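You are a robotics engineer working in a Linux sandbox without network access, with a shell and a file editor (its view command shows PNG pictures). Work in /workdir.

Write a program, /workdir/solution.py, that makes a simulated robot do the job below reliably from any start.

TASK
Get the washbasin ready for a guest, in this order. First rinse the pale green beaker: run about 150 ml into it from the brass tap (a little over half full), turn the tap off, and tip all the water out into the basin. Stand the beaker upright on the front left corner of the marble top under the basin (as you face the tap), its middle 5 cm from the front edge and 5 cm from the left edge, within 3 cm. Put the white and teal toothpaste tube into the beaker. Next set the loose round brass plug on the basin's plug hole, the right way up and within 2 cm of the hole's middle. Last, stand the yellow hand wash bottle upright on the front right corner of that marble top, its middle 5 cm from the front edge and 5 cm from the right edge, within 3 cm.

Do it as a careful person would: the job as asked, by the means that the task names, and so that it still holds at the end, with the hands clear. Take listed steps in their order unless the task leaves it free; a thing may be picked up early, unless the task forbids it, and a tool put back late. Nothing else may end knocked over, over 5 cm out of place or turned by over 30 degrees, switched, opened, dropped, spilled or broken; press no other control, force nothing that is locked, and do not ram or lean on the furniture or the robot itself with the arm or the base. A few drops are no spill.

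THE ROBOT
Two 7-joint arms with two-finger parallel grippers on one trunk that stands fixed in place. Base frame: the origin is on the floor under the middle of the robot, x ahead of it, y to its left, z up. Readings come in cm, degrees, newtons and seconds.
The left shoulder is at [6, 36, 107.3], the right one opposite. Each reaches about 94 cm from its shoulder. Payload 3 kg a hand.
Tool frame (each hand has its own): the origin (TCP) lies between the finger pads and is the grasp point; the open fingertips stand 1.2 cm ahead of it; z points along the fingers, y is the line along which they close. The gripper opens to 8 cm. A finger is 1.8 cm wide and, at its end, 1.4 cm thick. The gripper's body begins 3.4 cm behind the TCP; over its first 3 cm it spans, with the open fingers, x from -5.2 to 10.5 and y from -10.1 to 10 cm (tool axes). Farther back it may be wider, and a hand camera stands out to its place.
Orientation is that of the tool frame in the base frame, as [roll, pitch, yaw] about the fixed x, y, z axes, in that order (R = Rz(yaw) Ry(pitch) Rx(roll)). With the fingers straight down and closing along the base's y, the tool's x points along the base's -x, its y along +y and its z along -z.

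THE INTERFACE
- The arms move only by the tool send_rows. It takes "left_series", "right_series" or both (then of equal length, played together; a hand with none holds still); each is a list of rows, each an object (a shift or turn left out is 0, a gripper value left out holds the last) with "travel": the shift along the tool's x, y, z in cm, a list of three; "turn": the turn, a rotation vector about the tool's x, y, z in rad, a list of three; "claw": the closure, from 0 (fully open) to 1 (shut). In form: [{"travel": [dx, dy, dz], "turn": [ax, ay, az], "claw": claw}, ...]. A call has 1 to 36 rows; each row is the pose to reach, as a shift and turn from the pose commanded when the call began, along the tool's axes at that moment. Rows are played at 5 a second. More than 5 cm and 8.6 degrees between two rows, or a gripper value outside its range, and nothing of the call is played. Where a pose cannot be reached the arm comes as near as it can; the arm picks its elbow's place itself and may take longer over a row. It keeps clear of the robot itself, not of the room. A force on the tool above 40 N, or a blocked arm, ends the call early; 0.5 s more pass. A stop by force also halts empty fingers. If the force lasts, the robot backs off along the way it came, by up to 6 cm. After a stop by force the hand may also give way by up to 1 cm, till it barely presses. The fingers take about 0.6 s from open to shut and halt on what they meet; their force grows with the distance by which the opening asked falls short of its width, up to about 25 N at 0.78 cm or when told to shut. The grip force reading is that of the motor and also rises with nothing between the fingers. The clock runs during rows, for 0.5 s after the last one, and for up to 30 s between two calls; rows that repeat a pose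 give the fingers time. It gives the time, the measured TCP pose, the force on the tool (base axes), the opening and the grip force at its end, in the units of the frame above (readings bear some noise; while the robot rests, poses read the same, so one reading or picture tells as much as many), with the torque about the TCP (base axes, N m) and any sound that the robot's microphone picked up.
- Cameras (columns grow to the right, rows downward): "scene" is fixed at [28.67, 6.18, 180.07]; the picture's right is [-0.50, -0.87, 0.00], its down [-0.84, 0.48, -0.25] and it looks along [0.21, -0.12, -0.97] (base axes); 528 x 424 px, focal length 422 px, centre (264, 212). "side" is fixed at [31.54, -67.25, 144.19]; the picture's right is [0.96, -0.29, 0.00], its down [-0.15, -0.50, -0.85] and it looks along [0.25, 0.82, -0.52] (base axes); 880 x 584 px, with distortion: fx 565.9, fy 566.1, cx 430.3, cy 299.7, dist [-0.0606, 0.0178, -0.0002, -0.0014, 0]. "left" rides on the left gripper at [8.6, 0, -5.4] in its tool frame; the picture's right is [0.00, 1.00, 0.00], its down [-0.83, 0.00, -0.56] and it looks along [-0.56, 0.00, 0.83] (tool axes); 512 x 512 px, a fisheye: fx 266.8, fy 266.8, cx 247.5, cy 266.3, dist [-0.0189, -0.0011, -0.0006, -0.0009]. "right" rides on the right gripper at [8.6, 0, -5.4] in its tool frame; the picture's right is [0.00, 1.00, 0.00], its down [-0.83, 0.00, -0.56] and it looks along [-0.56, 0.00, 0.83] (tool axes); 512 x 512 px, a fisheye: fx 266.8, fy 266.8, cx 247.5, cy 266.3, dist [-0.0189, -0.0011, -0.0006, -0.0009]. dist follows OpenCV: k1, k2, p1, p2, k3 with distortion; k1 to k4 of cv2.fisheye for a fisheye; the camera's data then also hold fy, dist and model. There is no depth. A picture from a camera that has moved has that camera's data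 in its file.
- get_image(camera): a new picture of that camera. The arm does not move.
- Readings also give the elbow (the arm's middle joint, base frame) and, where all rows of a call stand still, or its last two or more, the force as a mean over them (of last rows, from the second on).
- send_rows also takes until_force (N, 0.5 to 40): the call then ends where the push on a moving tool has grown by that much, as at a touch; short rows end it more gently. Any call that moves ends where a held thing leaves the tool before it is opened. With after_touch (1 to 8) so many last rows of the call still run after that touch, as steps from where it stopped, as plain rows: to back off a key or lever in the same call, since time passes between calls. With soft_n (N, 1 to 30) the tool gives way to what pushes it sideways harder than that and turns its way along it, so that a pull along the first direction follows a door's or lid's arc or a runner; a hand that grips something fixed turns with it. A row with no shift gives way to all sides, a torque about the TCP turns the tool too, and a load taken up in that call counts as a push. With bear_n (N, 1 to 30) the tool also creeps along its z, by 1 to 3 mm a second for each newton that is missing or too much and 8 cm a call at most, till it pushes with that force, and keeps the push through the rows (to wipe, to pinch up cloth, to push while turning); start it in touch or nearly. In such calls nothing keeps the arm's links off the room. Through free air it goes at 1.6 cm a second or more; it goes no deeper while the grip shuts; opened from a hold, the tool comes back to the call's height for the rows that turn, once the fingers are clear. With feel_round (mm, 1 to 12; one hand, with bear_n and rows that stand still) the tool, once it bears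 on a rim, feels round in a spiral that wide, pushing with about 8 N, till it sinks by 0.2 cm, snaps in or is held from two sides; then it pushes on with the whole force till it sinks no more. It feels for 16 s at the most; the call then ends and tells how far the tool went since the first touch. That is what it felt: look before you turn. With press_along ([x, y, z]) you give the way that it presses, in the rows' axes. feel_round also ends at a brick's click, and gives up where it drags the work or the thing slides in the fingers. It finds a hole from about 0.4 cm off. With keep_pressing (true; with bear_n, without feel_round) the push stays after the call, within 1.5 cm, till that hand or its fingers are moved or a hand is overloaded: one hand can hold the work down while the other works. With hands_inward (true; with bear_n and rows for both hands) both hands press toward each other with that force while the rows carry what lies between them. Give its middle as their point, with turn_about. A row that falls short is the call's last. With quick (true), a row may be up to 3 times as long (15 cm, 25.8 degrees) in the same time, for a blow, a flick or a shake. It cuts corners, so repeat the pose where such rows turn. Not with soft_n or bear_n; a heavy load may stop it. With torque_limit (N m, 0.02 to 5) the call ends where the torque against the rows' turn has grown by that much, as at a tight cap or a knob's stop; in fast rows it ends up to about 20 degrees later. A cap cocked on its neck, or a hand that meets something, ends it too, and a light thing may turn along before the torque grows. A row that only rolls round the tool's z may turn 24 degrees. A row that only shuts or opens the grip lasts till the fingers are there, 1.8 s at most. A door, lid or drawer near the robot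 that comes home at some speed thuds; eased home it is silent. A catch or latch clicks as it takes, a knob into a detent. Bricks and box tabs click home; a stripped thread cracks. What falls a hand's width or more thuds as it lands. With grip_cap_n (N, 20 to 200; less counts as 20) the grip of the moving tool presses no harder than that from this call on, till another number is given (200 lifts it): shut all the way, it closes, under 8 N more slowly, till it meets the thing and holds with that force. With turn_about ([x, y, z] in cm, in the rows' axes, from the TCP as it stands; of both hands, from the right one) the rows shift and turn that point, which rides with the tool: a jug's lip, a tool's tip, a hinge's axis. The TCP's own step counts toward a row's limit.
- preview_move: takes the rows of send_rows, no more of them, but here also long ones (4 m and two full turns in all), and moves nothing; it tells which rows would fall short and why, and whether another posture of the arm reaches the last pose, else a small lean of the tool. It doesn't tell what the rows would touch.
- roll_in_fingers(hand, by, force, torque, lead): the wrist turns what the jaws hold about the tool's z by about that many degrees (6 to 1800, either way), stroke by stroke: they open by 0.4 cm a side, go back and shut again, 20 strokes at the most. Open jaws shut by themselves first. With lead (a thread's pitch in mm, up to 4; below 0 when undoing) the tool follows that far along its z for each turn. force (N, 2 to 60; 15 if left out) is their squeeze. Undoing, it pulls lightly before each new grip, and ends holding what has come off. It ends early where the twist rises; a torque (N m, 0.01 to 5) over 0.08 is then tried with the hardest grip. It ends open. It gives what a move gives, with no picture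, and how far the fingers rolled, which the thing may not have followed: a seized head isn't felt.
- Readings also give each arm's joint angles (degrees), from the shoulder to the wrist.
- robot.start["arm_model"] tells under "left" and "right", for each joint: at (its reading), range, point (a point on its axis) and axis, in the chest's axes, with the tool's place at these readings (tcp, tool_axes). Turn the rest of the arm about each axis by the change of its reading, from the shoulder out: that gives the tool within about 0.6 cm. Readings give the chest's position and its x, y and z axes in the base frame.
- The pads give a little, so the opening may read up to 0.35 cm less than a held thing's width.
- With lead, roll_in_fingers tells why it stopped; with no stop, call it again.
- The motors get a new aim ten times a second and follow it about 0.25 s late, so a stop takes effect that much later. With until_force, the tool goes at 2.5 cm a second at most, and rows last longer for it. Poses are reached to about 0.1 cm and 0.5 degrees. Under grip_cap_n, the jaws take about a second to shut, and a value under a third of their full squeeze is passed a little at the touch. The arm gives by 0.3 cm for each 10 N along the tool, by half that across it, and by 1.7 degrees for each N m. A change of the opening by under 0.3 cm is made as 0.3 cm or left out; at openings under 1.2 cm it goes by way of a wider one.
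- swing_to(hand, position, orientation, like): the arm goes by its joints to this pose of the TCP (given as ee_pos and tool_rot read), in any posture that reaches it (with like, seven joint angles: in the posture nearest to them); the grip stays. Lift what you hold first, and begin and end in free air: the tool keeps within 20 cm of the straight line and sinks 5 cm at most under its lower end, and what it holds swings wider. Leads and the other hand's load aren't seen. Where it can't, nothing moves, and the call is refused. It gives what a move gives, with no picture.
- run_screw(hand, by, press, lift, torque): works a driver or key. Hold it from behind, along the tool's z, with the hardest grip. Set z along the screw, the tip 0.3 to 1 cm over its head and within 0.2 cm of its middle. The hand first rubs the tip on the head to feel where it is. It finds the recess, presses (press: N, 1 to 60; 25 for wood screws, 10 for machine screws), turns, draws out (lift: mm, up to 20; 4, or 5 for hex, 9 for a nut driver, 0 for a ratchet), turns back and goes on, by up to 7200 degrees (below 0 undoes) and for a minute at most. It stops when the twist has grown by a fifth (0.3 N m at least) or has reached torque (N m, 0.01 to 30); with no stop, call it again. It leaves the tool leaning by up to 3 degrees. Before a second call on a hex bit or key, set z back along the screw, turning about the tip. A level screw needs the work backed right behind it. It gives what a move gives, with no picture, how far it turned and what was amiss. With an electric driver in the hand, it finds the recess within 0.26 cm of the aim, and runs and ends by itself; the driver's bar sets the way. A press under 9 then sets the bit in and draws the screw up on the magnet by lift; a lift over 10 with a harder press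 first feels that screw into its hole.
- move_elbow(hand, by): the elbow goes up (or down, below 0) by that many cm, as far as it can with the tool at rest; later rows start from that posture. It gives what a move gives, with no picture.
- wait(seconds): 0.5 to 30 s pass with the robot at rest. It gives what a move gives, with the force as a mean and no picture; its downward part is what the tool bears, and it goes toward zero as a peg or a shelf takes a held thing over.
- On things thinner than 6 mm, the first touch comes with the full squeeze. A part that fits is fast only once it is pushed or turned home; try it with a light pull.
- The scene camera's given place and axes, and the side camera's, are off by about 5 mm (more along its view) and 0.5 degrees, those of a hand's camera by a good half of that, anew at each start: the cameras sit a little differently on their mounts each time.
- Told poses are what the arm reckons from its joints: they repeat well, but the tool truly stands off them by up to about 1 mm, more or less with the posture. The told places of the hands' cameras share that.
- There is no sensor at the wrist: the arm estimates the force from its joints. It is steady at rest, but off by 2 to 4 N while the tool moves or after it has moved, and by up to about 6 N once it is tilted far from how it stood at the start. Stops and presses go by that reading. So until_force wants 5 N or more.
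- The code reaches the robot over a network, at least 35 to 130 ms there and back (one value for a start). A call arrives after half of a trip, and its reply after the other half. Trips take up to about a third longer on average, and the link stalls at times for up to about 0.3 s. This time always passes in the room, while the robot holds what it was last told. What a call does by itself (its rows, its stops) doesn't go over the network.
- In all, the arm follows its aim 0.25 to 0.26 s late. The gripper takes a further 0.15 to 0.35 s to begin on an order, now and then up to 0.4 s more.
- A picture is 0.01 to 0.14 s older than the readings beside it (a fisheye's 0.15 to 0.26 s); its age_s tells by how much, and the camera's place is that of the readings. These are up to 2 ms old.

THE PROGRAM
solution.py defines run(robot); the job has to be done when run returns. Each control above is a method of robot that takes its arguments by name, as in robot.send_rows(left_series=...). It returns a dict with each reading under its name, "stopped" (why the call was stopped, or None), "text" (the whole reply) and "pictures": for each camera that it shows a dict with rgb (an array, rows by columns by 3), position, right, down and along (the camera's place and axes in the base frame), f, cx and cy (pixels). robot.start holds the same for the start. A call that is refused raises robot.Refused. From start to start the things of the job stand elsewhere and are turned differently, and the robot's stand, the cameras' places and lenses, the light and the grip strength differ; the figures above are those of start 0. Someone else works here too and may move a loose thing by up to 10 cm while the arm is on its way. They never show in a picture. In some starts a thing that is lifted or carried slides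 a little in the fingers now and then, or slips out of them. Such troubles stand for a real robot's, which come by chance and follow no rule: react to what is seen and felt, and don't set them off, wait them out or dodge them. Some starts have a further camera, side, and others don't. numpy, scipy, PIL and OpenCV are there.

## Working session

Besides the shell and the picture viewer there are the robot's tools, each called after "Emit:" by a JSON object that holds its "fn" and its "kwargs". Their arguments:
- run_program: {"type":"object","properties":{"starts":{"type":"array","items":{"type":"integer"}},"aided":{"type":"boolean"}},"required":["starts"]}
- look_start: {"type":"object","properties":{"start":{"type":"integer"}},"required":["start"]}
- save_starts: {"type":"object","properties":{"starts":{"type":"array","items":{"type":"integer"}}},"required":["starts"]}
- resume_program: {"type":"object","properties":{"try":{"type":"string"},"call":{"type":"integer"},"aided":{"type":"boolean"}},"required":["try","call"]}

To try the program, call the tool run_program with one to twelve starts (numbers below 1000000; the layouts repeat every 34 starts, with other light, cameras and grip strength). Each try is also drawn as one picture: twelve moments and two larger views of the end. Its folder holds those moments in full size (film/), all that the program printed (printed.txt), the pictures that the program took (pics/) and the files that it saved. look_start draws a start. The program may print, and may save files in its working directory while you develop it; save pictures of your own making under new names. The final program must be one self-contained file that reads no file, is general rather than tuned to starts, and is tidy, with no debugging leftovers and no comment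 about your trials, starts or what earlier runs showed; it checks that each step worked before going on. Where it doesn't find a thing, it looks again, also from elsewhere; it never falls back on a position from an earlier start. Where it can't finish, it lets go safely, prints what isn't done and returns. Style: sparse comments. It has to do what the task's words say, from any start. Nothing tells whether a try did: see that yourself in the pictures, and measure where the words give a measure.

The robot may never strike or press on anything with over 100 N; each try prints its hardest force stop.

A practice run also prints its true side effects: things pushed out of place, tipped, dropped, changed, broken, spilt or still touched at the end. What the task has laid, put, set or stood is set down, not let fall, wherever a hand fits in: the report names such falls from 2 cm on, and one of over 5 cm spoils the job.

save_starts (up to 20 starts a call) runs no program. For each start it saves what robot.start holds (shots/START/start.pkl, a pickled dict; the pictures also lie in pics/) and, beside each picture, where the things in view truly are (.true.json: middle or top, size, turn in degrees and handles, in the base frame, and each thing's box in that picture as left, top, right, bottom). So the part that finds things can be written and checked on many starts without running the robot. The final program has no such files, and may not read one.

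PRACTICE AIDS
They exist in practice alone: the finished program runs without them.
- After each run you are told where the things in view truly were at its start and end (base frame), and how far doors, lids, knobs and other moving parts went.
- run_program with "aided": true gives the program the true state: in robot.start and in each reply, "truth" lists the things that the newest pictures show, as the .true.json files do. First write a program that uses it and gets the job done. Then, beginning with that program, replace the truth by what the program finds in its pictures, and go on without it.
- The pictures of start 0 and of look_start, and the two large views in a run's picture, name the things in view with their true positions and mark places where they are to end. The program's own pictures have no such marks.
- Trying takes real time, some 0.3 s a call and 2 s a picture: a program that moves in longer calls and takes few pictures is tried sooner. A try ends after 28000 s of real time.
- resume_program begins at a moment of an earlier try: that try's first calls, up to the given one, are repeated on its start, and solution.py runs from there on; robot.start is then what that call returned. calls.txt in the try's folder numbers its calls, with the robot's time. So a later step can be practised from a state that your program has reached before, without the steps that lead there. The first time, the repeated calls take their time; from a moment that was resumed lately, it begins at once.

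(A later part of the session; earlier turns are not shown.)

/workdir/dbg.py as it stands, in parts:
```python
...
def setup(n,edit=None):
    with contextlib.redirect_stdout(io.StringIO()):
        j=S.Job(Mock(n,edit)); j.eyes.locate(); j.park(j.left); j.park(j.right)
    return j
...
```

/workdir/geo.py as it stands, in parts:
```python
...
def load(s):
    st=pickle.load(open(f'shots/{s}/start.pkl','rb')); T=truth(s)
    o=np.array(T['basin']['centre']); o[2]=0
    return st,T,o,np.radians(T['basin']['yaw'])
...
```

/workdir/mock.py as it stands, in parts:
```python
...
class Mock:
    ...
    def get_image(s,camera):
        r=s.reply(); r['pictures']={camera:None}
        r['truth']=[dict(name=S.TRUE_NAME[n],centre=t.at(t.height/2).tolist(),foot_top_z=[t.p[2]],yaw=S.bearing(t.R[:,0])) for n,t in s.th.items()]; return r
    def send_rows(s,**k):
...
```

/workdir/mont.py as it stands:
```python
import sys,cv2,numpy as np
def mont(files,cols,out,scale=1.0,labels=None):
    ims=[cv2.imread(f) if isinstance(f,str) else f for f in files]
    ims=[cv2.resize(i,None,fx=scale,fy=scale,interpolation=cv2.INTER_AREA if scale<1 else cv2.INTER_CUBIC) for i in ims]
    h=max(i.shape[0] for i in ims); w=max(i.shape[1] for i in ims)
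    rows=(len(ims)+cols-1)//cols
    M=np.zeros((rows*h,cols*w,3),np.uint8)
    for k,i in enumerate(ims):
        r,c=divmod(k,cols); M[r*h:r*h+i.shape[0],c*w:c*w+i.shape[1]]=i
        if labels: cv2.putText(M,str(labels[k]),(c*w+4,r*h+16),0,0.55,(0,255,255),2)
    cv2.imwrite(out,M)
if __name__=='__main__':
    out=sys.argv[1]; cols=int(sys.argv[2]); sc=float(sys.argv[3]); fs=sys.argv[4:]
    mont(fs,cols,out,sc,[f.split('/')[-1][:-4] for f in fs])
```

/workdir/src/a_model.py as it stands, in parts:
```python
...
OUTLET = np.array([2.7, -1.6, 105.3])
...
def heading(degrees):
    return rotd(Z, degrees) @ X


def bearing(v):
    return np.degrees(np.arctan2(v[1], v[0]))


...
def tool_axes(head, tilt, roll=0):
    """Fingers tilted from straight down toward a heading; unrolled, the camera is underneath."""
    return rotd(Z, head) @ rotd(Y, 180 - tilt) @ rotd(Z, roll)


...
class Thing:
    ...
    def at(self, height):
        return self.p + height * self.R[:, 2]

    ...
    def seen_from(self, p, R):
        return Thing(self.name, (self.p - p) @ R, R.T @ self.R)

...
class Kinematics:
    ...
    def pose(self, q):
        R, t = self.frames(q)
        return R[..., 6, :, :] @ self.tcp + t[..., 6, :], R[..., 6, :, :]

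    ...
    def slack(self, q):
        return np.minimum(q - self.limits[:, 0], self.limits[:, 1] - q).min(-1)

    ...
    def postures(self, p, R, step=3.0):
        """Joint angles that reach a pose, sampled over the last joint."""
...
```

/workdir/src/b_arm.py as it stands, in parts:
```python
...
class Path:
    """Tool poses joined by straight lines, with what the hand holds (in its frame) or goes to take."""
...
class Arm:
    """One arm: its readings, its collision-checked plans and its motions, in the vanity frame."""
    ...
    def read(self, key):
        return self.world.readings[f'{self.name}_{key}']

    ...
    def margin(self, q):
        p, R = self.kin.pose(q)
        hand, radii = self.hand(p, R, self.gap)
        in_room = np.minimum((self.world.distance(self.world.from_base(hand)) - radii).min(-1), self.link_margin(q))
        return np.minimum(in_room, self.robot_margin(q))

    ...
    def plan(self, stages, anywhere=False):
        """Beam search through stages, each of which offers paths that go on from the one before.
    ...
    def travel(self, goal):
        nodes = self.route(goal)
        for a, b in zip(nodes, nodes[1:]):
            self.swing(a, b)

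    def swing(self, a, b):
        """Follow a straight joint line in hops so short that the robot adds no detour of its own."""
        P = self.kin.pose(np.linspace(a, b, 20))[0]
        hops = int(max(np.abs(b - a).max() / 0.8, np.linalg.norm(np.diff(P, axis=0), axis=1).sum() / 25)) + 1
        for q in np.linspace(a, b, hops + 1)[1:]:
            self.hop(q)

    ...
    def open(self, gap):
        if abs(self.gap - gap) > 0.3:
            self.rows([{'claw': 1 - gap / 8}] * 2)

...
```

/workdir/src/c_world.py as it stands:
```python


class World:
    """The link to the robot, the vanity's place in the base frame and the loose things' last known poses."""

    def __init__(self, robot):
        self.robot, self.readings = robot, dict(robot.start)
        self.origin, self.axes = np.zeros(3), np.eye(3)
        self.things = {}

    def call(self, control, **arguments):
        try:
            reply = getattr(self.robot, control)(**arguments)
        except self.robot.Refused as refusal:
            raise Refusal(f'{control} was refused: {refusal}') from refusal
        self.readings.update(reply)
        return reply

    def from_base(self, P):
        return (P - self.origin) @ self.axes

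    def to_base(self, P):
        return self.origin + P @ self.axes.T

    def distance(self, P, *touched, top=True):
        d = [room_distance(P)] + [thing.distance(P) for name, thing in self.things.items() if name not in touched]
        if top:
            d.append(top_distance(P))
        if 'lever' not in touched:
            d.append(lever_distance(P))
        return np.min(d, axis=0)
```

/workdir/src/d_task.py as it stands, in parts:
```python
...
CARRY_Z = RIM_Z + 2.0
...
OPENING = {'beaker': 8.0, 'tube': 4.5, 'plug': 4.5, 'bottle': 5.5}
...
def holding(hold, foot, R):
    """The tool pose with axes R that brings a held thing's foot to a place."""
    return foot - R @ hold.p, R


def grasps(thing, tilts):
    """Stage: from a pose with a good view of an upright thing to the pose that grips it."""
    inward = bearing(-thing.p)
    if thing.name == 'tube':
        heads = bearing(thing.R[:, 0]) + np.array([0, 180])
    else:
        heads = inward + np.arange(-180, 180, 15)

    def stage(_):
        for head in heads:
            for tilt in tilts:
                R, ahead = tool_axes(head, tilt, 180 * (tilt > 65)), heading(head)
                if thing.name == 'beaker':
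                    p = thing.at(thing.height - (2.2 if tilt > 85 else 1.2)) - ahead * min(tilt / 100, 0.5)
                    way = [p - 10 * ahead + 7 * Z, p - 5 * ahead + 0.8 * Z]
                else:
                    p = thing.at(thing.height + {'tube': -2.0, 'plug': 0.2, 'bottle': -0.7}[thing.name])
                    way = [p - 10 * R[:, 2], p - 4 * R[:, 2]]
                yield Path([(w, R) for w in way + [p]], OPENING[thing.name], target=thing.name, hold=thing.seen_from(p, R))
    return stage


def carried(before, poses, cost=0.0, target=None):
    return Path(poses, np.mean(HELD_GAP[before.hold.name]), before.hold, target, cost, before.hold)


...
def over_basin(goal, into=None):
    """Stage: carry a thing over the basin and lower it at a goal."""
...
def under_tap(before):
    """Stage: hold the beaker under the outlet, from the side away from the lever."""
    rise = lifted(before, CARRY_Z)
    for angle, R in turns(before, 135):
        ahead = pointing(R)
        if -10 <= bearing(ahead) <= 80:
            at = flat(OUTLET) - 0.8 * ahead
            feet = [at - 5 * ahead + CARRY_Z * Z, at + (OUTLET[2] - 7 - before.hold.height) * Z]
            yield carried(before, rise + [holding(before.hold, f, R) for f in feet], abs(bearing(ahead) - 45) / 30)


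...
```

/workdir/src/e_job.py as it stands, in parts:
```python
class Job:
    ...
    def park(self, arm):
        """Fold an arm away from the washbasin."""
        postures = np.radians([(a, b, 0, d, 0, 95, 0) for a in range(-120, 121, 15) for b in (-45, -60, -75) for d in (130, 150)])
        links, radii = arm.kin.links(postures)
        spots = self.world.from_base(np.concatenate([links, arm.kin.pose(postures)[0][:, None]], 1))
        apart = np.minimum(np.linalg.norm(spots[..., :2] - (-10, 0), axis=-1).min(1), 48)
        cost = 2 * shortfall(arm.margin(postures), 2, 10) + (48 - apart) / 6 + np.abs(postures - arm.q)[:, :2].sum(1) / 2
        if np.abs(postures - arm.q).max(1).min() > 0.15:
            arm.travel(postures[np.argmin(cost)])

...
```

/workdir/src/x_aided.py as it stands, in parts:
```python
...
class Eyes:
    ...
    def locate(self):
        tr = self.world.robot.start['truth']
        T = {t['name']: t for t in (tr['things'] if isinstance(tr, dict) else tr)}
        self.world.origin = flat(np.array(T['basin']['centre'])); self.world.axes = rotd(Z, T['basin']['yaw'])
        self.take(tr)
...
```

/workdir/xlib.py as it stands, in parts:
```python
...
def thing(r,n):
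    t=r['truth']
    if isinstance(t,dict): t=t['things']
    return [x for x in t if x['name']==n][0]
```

View /workdir/v/a.png

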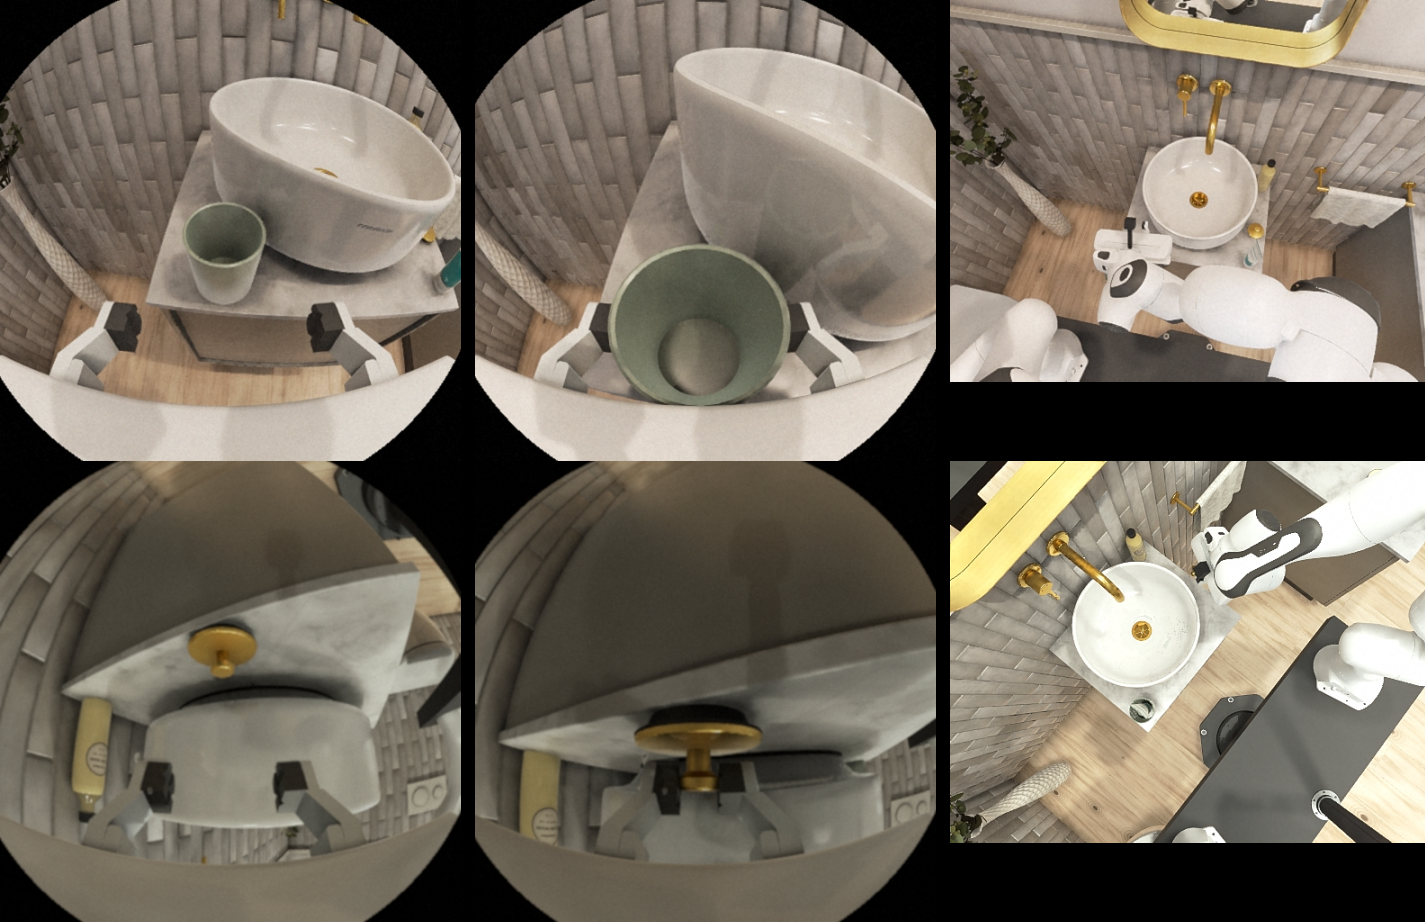

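```bash
cd /workdir; cat > solution.py <<'E'
import numpy as np
from scipy.spatial.transform import Rotation as Rot
def run(robot):
    r=robot.start
    name='rinsing beaker' if r['right_finger_gap']>5 else 'basin plug'
    for i in range(9):
        R=Rot.from_euler('xyz',r['right_tool_rot'],degrees=True).as_matrix()
        d=R.T@np.array([0,0,1.2])
        r=robot.send_rows(right_series=[{'travel':(d*t).tolist()} for t in (.33,.66,1)])
        g=robot.get_image(camera='right'); tr=g['truth']; tr=tr['things'] if isinstance(tr,dict) else tr
        t=[t for t in tr if t['name']==name]
        print(r['time_s'],r['right_ee_pos'][2],r['right_finger_gap'],r['right_gripper_force'],[(np.round(np.array(x['centre'])-r['right_ee_pos'],1).tolist(),x['centre'][2],x.get('tilt')) for x in t],(r['stopped'] or '')[:60])
        if r['right_finger_gap']<0.5 or r['stopped']: break
E
sed -n 40,44p runs/009_start24/calls.txt; sed -n 113,117p runs/009_start23/calls.txt
```

```text
40 71.0 s send_rows
41 72.6 s send_rows
42 72.8 s get_image
43 77.3 s send_rows
44 79.3 s send_rows
113 205.3 s send_rows
114 206.9 s send_rows
115 206.9 s get_image
116 208.7 s send_rows
117 210.4 s send_rows
```

Emit:
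{"fn": "resume_program", "kwargs": {"try": "009_start24", "call": 42, "aided": true}}

```text
start 24: the program ran to its end; ended at 83 s after 12 calls; force stops 0; side effects: none; picture: runs/010_start24/film.png
truly, at the start (base frame, cm): rinsing beaker middle [53.5, 24.1, 81.0], turned 175.0 degrees; basin middle [60.4, 4.4, 83.9], turned 0.0 degrees; vanity top middle [59.6, 3.9, 76.0], turned 0.0 degrees; toothpaste tube middle [43.3, -15.1, 84.8], turned -158.0 degrees; basin plug middle [54.0, -16.0, 78.1], turned 0.0 degrees; plug hole top [60.4, 4.4, 78.7], turned 0.0 degrees; hand wash bottle middle [70.9, -16.1, 85.0], turned 85.0 degrees; temperature knob middle [77.0, 12.3, 112.2], turned to 0.0 degrees (shut -45.0, open 45.0); tap lever middle [76.0, 12.3, 107.1], turned to 0.0 degrees (shut 0.0, open 48.0); bottle cap middle [70.9, -16.1, 93.0], turned 85.0 degrees
truly, at the end (base frame, cm): rinsing beaker middle [42.8, 18.6, 81.0], turned -126.0 degrees; basin middle [60.4, 4.4, 83.9], turned 0.0 degrees; vanity top middle [59.6, 3.9, 76.0], turned 0.0 degrees; toothpaste tube middle [43.3, -15.1, 84.8], turned -158.0 degrees; basin plug middle [54.0, -16.0, 78.1], turned 0.0 degrees; plug hole top [60.4, 4.4, 78.7], turned 0.0 degrees; hand wash bottle middle [70.9, -16.1, 85.0], turned 85.0 degrees; tap lever middle [76.0, 12.3, 107.1], turned to 0.0 degrees (shut 0.0, open 48.0); temperature knob middle [77.0, 12.3, 112.2], turned to 0.0 degrees (shut -45.0, open 45.0); bottle cap middle [70.9, -16.1, 93.0], turned 85.0 degrees
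truly, parts that move: temperature knob turns from -45 (shut) to 45 (open) degrees: 0 at the start, 0 to 0 on the way, 0 at the end; tap lever turns from 0 (shut) to 48 (open) degrees: 0 at the start, 0 to 0 on the way, 0 at the end; vanity drawer slides from 0 (shut) to 300 (open) mm: 0 at the start, 0 to 0 on the way, 0 at the end
76.7 85.44 7.03 26.1 [([0.4, 0.0, -3.2], 82.2, 0)] 
78.1 86.65 7.03 25.5 [([0.4, 0.0, -3.2], 83.4, 0)] 
79.6 87.87 7.03 25.9 [([0.4, 0.0, -3.3], 84.6, 0)] 
81.2 89.05 7.03 26.3 [([0.4, 0.1, -3.2], 85.8, 0)] 
82.6 90.24 7.17 0.1 [([-0.6, 0.6, -8.7], 81.5, 9)] 
83.2 90.28 0.0 9.3 [([0.1, 0.1, -9.3], 81.0, 0)] stopped in row 1 (right hand): the held thing left the tool;
```

```bash
cd /workdir; ls runs/010_start24/pics runs/009_start23/film | tr '\n' ' '; python3 - <<'E'
import glob,cv2
from mont import mont
f=sorted(glob.glob('runs/010_start24/pics/*right.png'))[-3:]
mont(['runs/009_start24/film/10_79s.png','runs/009_start24/film/11_80s.png',sorted(glob.glob('runs/009_start23/film/*'))[-2]]+f,3,'v/a.png',0.85)
E
```

```text
runs/009_start23/film: 00_0s.png 01_29s.png 02_40s.png 03_59s.png 04_77s.png 05_88s.png 06_110s.png 07_122s.png 08_146s.png 09_173s.png 10_195s.png 11_211s.png  runs/010_start24/pics: 055_right.json 055_right.png 057_right.json 057_right.png 059_right.json 059_right.png 062_right.json 062_right.png 064_right.json 064_right.png 066_right.json 066_right.png 068_right.json 068_right.png 
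```

View /workdir/v/a.png

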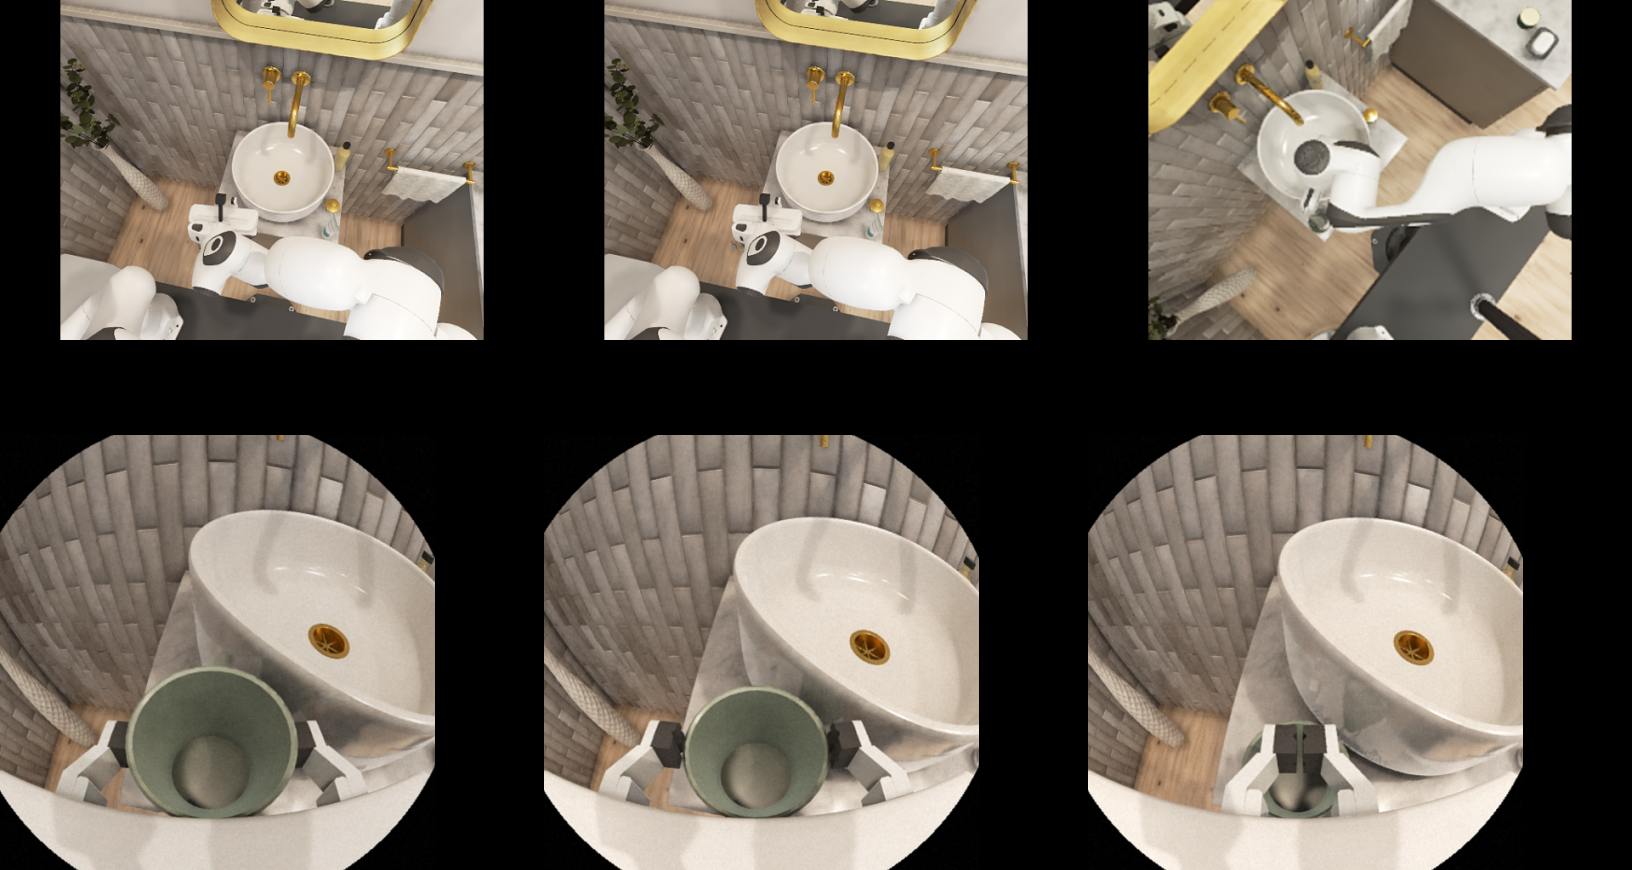

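```bash
cd /workdir; cat src/a_model.py src/b_arm.py src/c_world.py src/x_aided.py > solution.py; cat >> solution.py <<'E'
def run(robot):
    import pickle
    w=World(robot); L,Rr=Arm('left',w),Arm('right',w); L.other,Rr.other=Rr,L; Eyes(w).locate()
    Rr.travel(np.radians([-70,-45,0,130,0,95,0]))
    rng=np.random.default_rng(1); log=[]; a=L
    def go(q,kind):
        p,R=a.kin.pose(q); q0=a.q
        try:
            r=w.call('swing_to',hand='left',position=p.tolist(),like=np.degrees(q).tolist(),orientation=Rotation.from_matrix(R).as_euler('xyz',degrees=True).tolist())
            log.append((kind,q0,q,a.q,r['time_s'],r['stopped']))
        except Refusal: log.append((kind,q0,q,None,0,None))
    for i in range(110):
        for _ in range(500):
            if i%5==4:
                Q=a.kin.postures(*a.kin.pose(a.q),step=1.0); d=np.abs(Q-a.q).max(1); Q=Q[(d>0.3)&(d<0.7)]
                if not len(Q): q=None; break
                q=Q[rng.integers(len(Q))]
            else: q=a.q+rng.uniform(-1,1,7)*rng.choice([0.3,0.5,0.8])
            if a.kin.slack(q)>0.15 and a.margin(np.linspace(a.q,q,6)[1:]).min()>6 and a.kin.pose(q)[0][0]>0 and a.kin.pose(q)[0][2]>100 and q[3]>0.8: break
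        else: q=None
        if q is None: continue
        go(q,'null' if i%5==4 else 'rand')
        if np.abs(a.q-q).max()>0.1: go(q,'again')
    pickle.dump(log,open('swing.pkl','wb'))
E
```

```text
(no output)
```

Emit:
{"fn": "run_program", "kwargs": {"starts": [18], "aided": true}}

```text
start 18: the program crashed; ended at 0 s after 0 calls; force stops 0; side effects: none; picture: runs/011_start18/film.png
truly, at the start (base frame, cm): rinsing beaker middle [59.5, 23.2, 81.0], turned 0.0 degrees; basin middle [70.4, 4.4, 83.9], turned 0.0 degrees; vanity top middle [69.6, 3.9, 76.0], turned 0.0 degrees; toothpaste tube middle [54.0, -15.0, 84.8], turned 0.0 degrees; basin plug middle [51.6, -8.3, 78.1], turned 180.0 degrees; plug hole top [70.4, 4.4, 78.7], turned 0.0 degrees; hand wash bottle middle [79.2, -17.0, 85.0], turned -176.0 degrees; temperature knob middle [87.0, 12.3, 112.2], turned to 0.0 degrees (shut -45.0, open 45.0); tap lever middle [86.0, 12.3, 107.1], turned to 0.0 degrees (shut 0.0, open 48.0); bottle cap middle [79.2, -17.0, 93.0], turned -176.0 degrees
truly, at the end (base frame, cm): rinsing beaker middle [59.5, 23.2, 81.0], turned 0.0 degrees; basin middle [70.4, 4.4, 83.9], turned 0.0 degrees; vanity top middle [69.6, 3.9, 76.0], turned 0.0 degrees; toothpaste tube middle [54.0, -15.0, 84.8], turned 0.0 degrees; basin plug middle [51.6, -8.3, 78.1], turned 180.0 degrees; plug hole top [70.4, 4.4, 78.7], turned 0.0 degrees; hand wash bottle middle [79.2, -17.0, 85.0], turned -176.0 degrees; temperature knob middle [87.0, 12.3, 112.2], turned to 0.0 degrees (shut -45.0, open 45.0); tap lever middle [86.0, 12.3, 107.1], turned to 0.0 degrees (shut 0.0, open 48.0); bottle cap middle [79.2, -17.0, 93.0], turned -176.0 degrees
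truly, parts that move: temperature knob turns from -45 (shut) to 45 (open) degrees: 0 at the start, 0 to 0 on the way, 0 at the end; tap lever turns from 0 (shut) to 48 (open) degrees: 0 at the start, 0 to 0 on the way, 0 at the end
Traceback (most recent call last):
  File "solution.py", line 582, in run
    w=World(robot); L,Rr=Arm('left',w),Arm('right',w); L.other,Rr.other=Rr,L; Eyes(w).locate()
                                                                              ~~~~~~~~~~~~~~^^
  File "solution.py", line 573, in locate
    self.world.origin = flat(np.array(T['basin']['centre'])); self.world.axes = rotd(Z, T['basin']['yaw'])
                        ^^^^
NameError: name 'flat' is not defined. Did you mean: 'float'?
```

```bash
cd /workdir; python3 - <<'E'
import pickle,numpy as np,glob
L=pickle.load(open(glob.glob('runs/011_start18/swing.pkl')[0],'rb'))
D=lambda q: np.degrees(q).round().astype(int).tolist()
print(len(L))
for k in('rand','null'):
    e=[np.degrees(np.abs(l[3]-l[2]).max()) for l in L if l[0]==k and l[3] is not None]; print(k,np.sort(e).round().astype(int).tolist())
n=0
for kind,q0,q,r,t,s in L:
    if r is None or np.abs(r-q).max()>0.17 or kind=='again':
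        n+=1
        if n<36: print(kind,D(q0),D(q),'REF' if r is None else D(r-q),(s or '')[:30])
E
```

```text
Traceback (most recent call last):
  File "<stdin>", line 2, in <module>
IndexError: list index out of range
```

```bash
cd /workdir; cat src/d_task.py >> solution.py; cat > sw.py <<'E'
import pickle,numpy as np,glob
L=pickle.load(open(sorted(glob.glob('runs/*/swing.pkl'))[-1],'rb'))
D=lambda q: np.degrees(q).round().astype(int).tolist()
print(len(L))
for k in('rand','null'):
    e=[np.degrees(np.abs(l[3]-l[2]).max()) for l in L if l[0]==k and l[3] is not None]; print(k,np.sort(e).round().astype(int).tolist())
n=0
for kind,q0,q,r,t,s in L:
    if r is None or np.abs(r-q).max()>0.17 or kind=='again':
        n+=1
        if n<36: print(kind,D(q0),D(q),'REF' if r is None else D(r-q),(s or '')[:30])
E
```

```text
(no output)
```

Emit:
{"fn": "run_program", "kwargs": {"starts": [18], "aided": true}}

```text
start 18: the program ran to its end; ended at 198 s after 127 calls; force stops 0; side effects: none; picture: runs/012_start18/film.png
truly, at the start (base frame, cm): rinsing beaker middle [59.5, 23.2, 81.0], turned 0.0 degrees; basin middle [70.4, 4.4, 83.9], turned 0.0 degrees; vanity top middle [69.6, 3.9, 76.0], turned 0.0 degrees; toothpaste tube middle [54.0, -15.0, 84.8], turned 0.0 degrees; basin plug middle [51.6, -8.3, 78.1], turned 180.0 degrees; plug hole top [70.4, 4.4, 78.7], turned 0.0 degrees; hand wash bottle middle [79.2, -17.0, 85.0], turned -176.0 degrees; temperature knob middle [87.0, 12.3, 112.2], turned to 0.0 degrees (shut -45.0, open 45.0); tap lever middle [86.0, 12.3, 107.1], turned to 0.0 degrees (shut 0.0, open 48.0); bottle cap middle [79.2, -17.0, 93.0], turned -176.0 degrees
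truly, at the end (base frame, cm): rinsing beaker middle [59.5, 23.2, 81.0], turned 0.0 degrees; basin middle [70.4, 4.4, 83.9], turned 0.0 degrees; vanity top middle [69.6, 3.9, 76.0], turned 0.0 degrees; toothpaste tube middle [54.0, -15.0, 84.8], turned 0.0 degrees; basin plug middle [51.6, -8.3, 78.1], turned 180.0 degrees; plug hole top [70.4, 4.4, 78.7], turned 0.0 degrees; hand wash bottle middle [79.2, -17.0, 85.0], turned -176.0 degrees; temperature knob middle [87.0, 12.3, 112.2], turned to 0.0 degrees (shut -45.0, open 45.0); tap lever middle [86.0, 12.3, 107.1], turned to 0.0 degrees (shut 0.0, open 48.0)
truly, parts that move: temperature knob turns from -45 (shut) to 45 (open) degrees: 0 at the start, 0 to 0 on the way, 0 at the end; tap lever turns from 0 (shut) to 48 (open) degrees: 0 at the start, 0 to 0 on the way, 0 at the end; large flush button slides from 0 (shut) to 6 (open) mm: -0 at the start, -0 to -0 on the way, -0 at the end
```

```bash
cd /workdir; python3 sw.py
```

```text
124
rand [0, 0, 0, 0, 0, 0, 0, 0, 0, 0, 0, 0, 0, 0, 1, 1, 1, 1, 1, 1, 1, 1, 1, 1, 1, 1, 1, 1, 1, 1, 1, 1, 1, 1, 1, 1, 1, 1, 1, 1, 1, 1, 1, 1, 2, 2, 2, 2, 2, 2, 2, 2, 2, 2, 2, 2, 2, 2, 2, 2, 2, 2, 2, 2, 3, 3, 3, 3, 3, 3, 3, 3, 3, 4, 4, 4, 5, 5, 6, 6, 8, 8, 11, 12, 19, 25, 40, 64]
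null [0, 0, 0, 1, 1, 1, 1, 1, 1, 1, 2, 2, 2, 3, 3, 3, 3, 4, 6, 16, 21, 32]
rand [3, -47, -26, 143, -16, 43, 63] [21, -81, -37, 136, -1, 39, 71] [-52, 29, 15, -5, 64, 27, -42] 
again [-31, -52, -22, 131, 62, 66, 28] [21, -81, -37, 136, -1, 39, 71] [-52, 29, 15, -5, 64, 27, -42] 
null [-31, -52, -22, 131, 62, 66, 28] [-4, -64, -31, 133, 39, 49, 42] [-16, 8, 5, -2, 16, 11, -10] 
again [-21, -56, -26, 132, 55, 60, 32] [-4, -64, -31, 133, 39, 49, 42] [-17, 8, 5, -2, 16, 11, -10] 
rand [0, -68, -31, 119, 20, 32, 12] [-17, -85, -24, 163, 45, 59, 36] [-19, 8, 7, -2, 14, 15, -11] 
again [-36, -78, -17, 161, 59, 74, 25] [-17, -85, -24, 163, 45, 59, 36] [-18, 7, 6, -2, 14, 14, -10] 
rand [7, -57, 8, 140, 122, -3, 6] [32, -72, 3, 127, 97, 4, 13] [19, 3, -2, -10, 27, -16, -40] 
again [51, -69, 1, 117, 124, -12, -26] [32, -72, 3, 127, 97, 4, 13] [-1, 0, 0, 0, 1, 1, 0] 
null [-30, 26, 103, 90, 117, 25, 41] [-10, 59, 119, 83, 105, -4, 15] [-20, -32, -16, 7, 12, 28, 25] 
again [-30, 27, 103, 90, 116, 24, 40] [-10, 59, 119, 83, 105, -4, 15] [-20, -32, -16, 7, 12, 28, 25] 
again [-36, 27, 110, 76, 118, 34, 27] [-30, 33, 113, 75, 112, 28, 24] [-5, -6, -3, 1, 5, 5, 3] 
again [30, -7, 22, 75, 106, -1, 47] [38, -7, 15, 75, 104, -2, 48] [-8, 0, 7, 0, 2, 1, 0] 
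null [41, -1, 35, 75, 113, 12, 34] [20, -1, 56, 75, 114, 12, 34] [21, 0, -21, 0, 0, 0, 0] 
again [41, -1, 35, 75, 113, 12, 34] [20, -1, 56, 75, 114, 12, 34] [21, 0, -21, 0, 0, 0, 0] 
rand [41, -1, 35, 75, 113, 12, 34] [3, 4, 18, 106, 110, -19, 68] [10, 0, -11, 0, 2, 1, -1] 
again [13, 4, 8, 106, 112, -18, 67] [3, 4, 18, 106, 110, -19, 68] [10, 0, -11, 0, 1, 1, 0] 
again [-107, -68, 38, 164, 128, -21, 63] [-104, -67, 38, 165, 122, -23, 69] [-2, -1, 0, -1, 3, 1, -3] 
again [-106, -83, 51, 120, 121, -19, -8] [-108, -84, 49, 118, 129, -17, -15] [1, 1, 2, 2, -8, -1, 8] 
rand [-110, -86, 27, 148, 85, -22, -6] [-81, -84, 65, 118, 79, 20, 6] [7, 15, 5, 3, -25, -14, 14] 
again [-74, -69, 70, 121, 54, 6, 20] [-81, -84, 65, 118, 79, 20, 6] [7, 16, 5, 3, -25, -14, 14] 
rand [-70, -62, 69, 124, 29, 1, 40] [-98, -59, 49, 113, 27, -13, 64] [0, 1, 2, -2, 12, 0, -12] 
again [-97, -58, 51, 111, 39, -13, 53] [-98, -59, 49, 113, 27, -13, 64] [0, 1, 2, -2, 12, 0, -12] 
again [-133, -58, 46, 135, 63, 15, 64] [-137, -61, 47, 134, 69, 19, 60] [5, 4, -2, 1, -8, -5, 5] 
```

```bash
cd /workdir; python3 - <<'E'
s=open('src/d_task.py').read()
old=s[s.index("def grasps("):s.index("def carried(")]
new='''def grasps(thing, grips):
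    """Stage: from a pose with a good view of an upright thing to the pose that grips it."""
    if thing.name == 'tube':
        heads = [(bearing(thing.R[:, 0]) + a + b, abs(b) / 15) for a in (0, 180) for b in (0, -15, 15)]
    else:
        heads = [(bearing(-thing.p) + a, 0) for a in range(-180, 180, 15)]

    def stage(_):
        for head, awry in heads:
            for tilt, height, cost in grips:
                R, ahead = tool_axes(head, tilt, 180 * (tilt > 65)), heading(head)
                p = thing.at(height)
                way = [p - 10 * R[:, 2], p - 4 * R[:, 2]]
                if tilt > 65 or thing.name == 'beaker' and tilt > 25:
                    p = p - ahead * min(tilt / 100, 0.6)
                    way = [p - 10 * ahead + 5 * Z, p - 5 * ahead + 0.5 * Z]
                yield Path([(w, R) for w in way + [p]], OPENING[thing.name], None, thing.name, cost + awry, thing.seen_from(p, R))
    return stage


'''
s=s.replace(old,new)
s=s.replace('''            feet = [at - 5 * ahead + CARRY_Z * Z, at + (OUTLET[2] - 7 - before.hold.height) * Z]
            yield carried(before, rise + [holding(before.hold, f, R) for f in feet], abs(bearing(ahead) - 45) / 30)''',
'''            for fall in (3, 6):
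                feet = [at - 6 * ahead + CARRY_Z * Z, at + (OUTLET[2] - fall - before.hold.height) * Z]
                yield carried(before, rise + [holding(before.hold, f, R) for f in feet], abs(bearing(ahead) - 45) / 45)''')
open('src/d_task.py','w').write(s)
s=open('src/e_job.py').read()
s=s.replace("for b in (-45, -60, -75) for d in (130, 150)","for b in (-35, -50) for d in (130, 145, 160)")
open('src/e_job.py','w').write(s)
E
cat > t4.py <<'E'
from dbg import *
for n in map(int,sys.argv[1:]):
    j=setup(n,{'beaker':(-15.3,16.7)}); w=j.world
    stages=[S.under_tap,S.tipping,S.over_basin(S.BEAKER_GOAL),S.letting_go]
    out=[]
    for g in ((90,4.0,0),(82,4.0,0),(82,5.5,0),(72,7.3,0),(50,7.6,0)):
        try: out.append('%.1f'%j.right.plan([S.grasps(w.things['beaker'],[g])]+stages,anywhere=True).cost)
        except S.Trouble: out.append('-')
    goal=S.BEAKER_GOAL+[0,0,0.5]; w.things['beaker'].p[:]=S.BEAKER_GOAL
    for g in ((82,10.5,0),(72,10.5,0),(12,13.6,0)):
        try: out.append('T%.1f'%j.right.plan([S.grasps(w.things['tube'],[g]),S.over_basin(goal,'beaker'),S.letting_go],anywhere=True).cost)
        except S.Trouble: out.append('T-')
    print(n,w.origin[:2],out,[(np.degrees(a.q).round().astype(int)[[0,1,3]].tolist(),a.margin(a.q).round(1).item()) for a in (j.left,j.right)],flush=True)
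E
(python3 t4.py 5 29 3 1 0 4 > /tmp/m0.txt &  python3 t4.py 18 2 33 28 16 > /tmp/m1.txt; wait); cat /tmp/m0.txt /tmp/m1.txt
```

```text
5 [55.4 -0.6] ['-', '11.1', '6.4', '5.1', '-', 'T-', 'T-', 'T1.7'] [([-45, -35, 130], 14.0), ([-45, -35, 145], 14.1)]
29 [55.4  4.4] ['-', '14.8', '10.5', '10.0', '-', 'T8.7', 'T10.4', 'T1.5'] [([-45, -35, 145], 14.1), ([-45, -35, 130], 14.0)]
3 [60.4 -5.6] ['-', '9.9', '5.3', '4.1', '-', 'T-', 'T-', 'T1.5'] [([-30, -35, 130], 13.8), ([-60, -35, 130], 14.1)]
1 [60.4  4.4] ['-', '13.3', '8.7', '8.4', '35.1', 'T6.5', 'T6.9', 'T0.9'] [([-60, -35, 130], 14.1), ([-30, -35, 130], 13.8)]
0 [65.4 -0.6] ['-', '8.6', '5.4', '3.9', '21.0', 'T6.2', 'T6.2', 'T0.6'] [([-30, -35, 130], 13.8), ([-45, -35, 130], 14.0)]
4 [65.4  4.4] ['-', '11.0', '7.3', '6.7', '16.5', 'T4.0', 'T5.0', 'T0.6'] [([-45, -35, 130], 14.0), ([-30, -35, 130], 13.8)]
18 [70.4  4.4] ['-', '8.8', '5.7', '4.3', '8.1', 'T3.4', 'T3.3', 'T0.6'] [([-45, -35, 130], 14.1), ([-15, -35, 130], 14.8)]
2 [53.7 10.5] ['-', '-', '-', '18.4', '11.1', 'T-', 'T-', 'T0.7'] [([-75, -50, 130], 5.1), ([-45, -35, 130], 14.0)]
33 [53.7 17.5] ['-', '-', '-', '11.2', '10.2', 'T-', 'T-', 'T0.5'] [([-60, -50, 130], 7.6), ([-30, -35, 130], 13.8)]
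28 [60.8 17.5] ['-', '-', '-', '8.9', '8.8', 'T-', 'T-', 'T0.5'] [([-60, -50, 130], 7.6), ([-15, -35, 130], 14.8)]
16 [60.8 24.6] ['-', '-', '-', '-', '23.4', 'T-', 'T-', 'T1.5'] [([90, -50, 160], 6.1), ([0, -35, 130], 16.8)]
```

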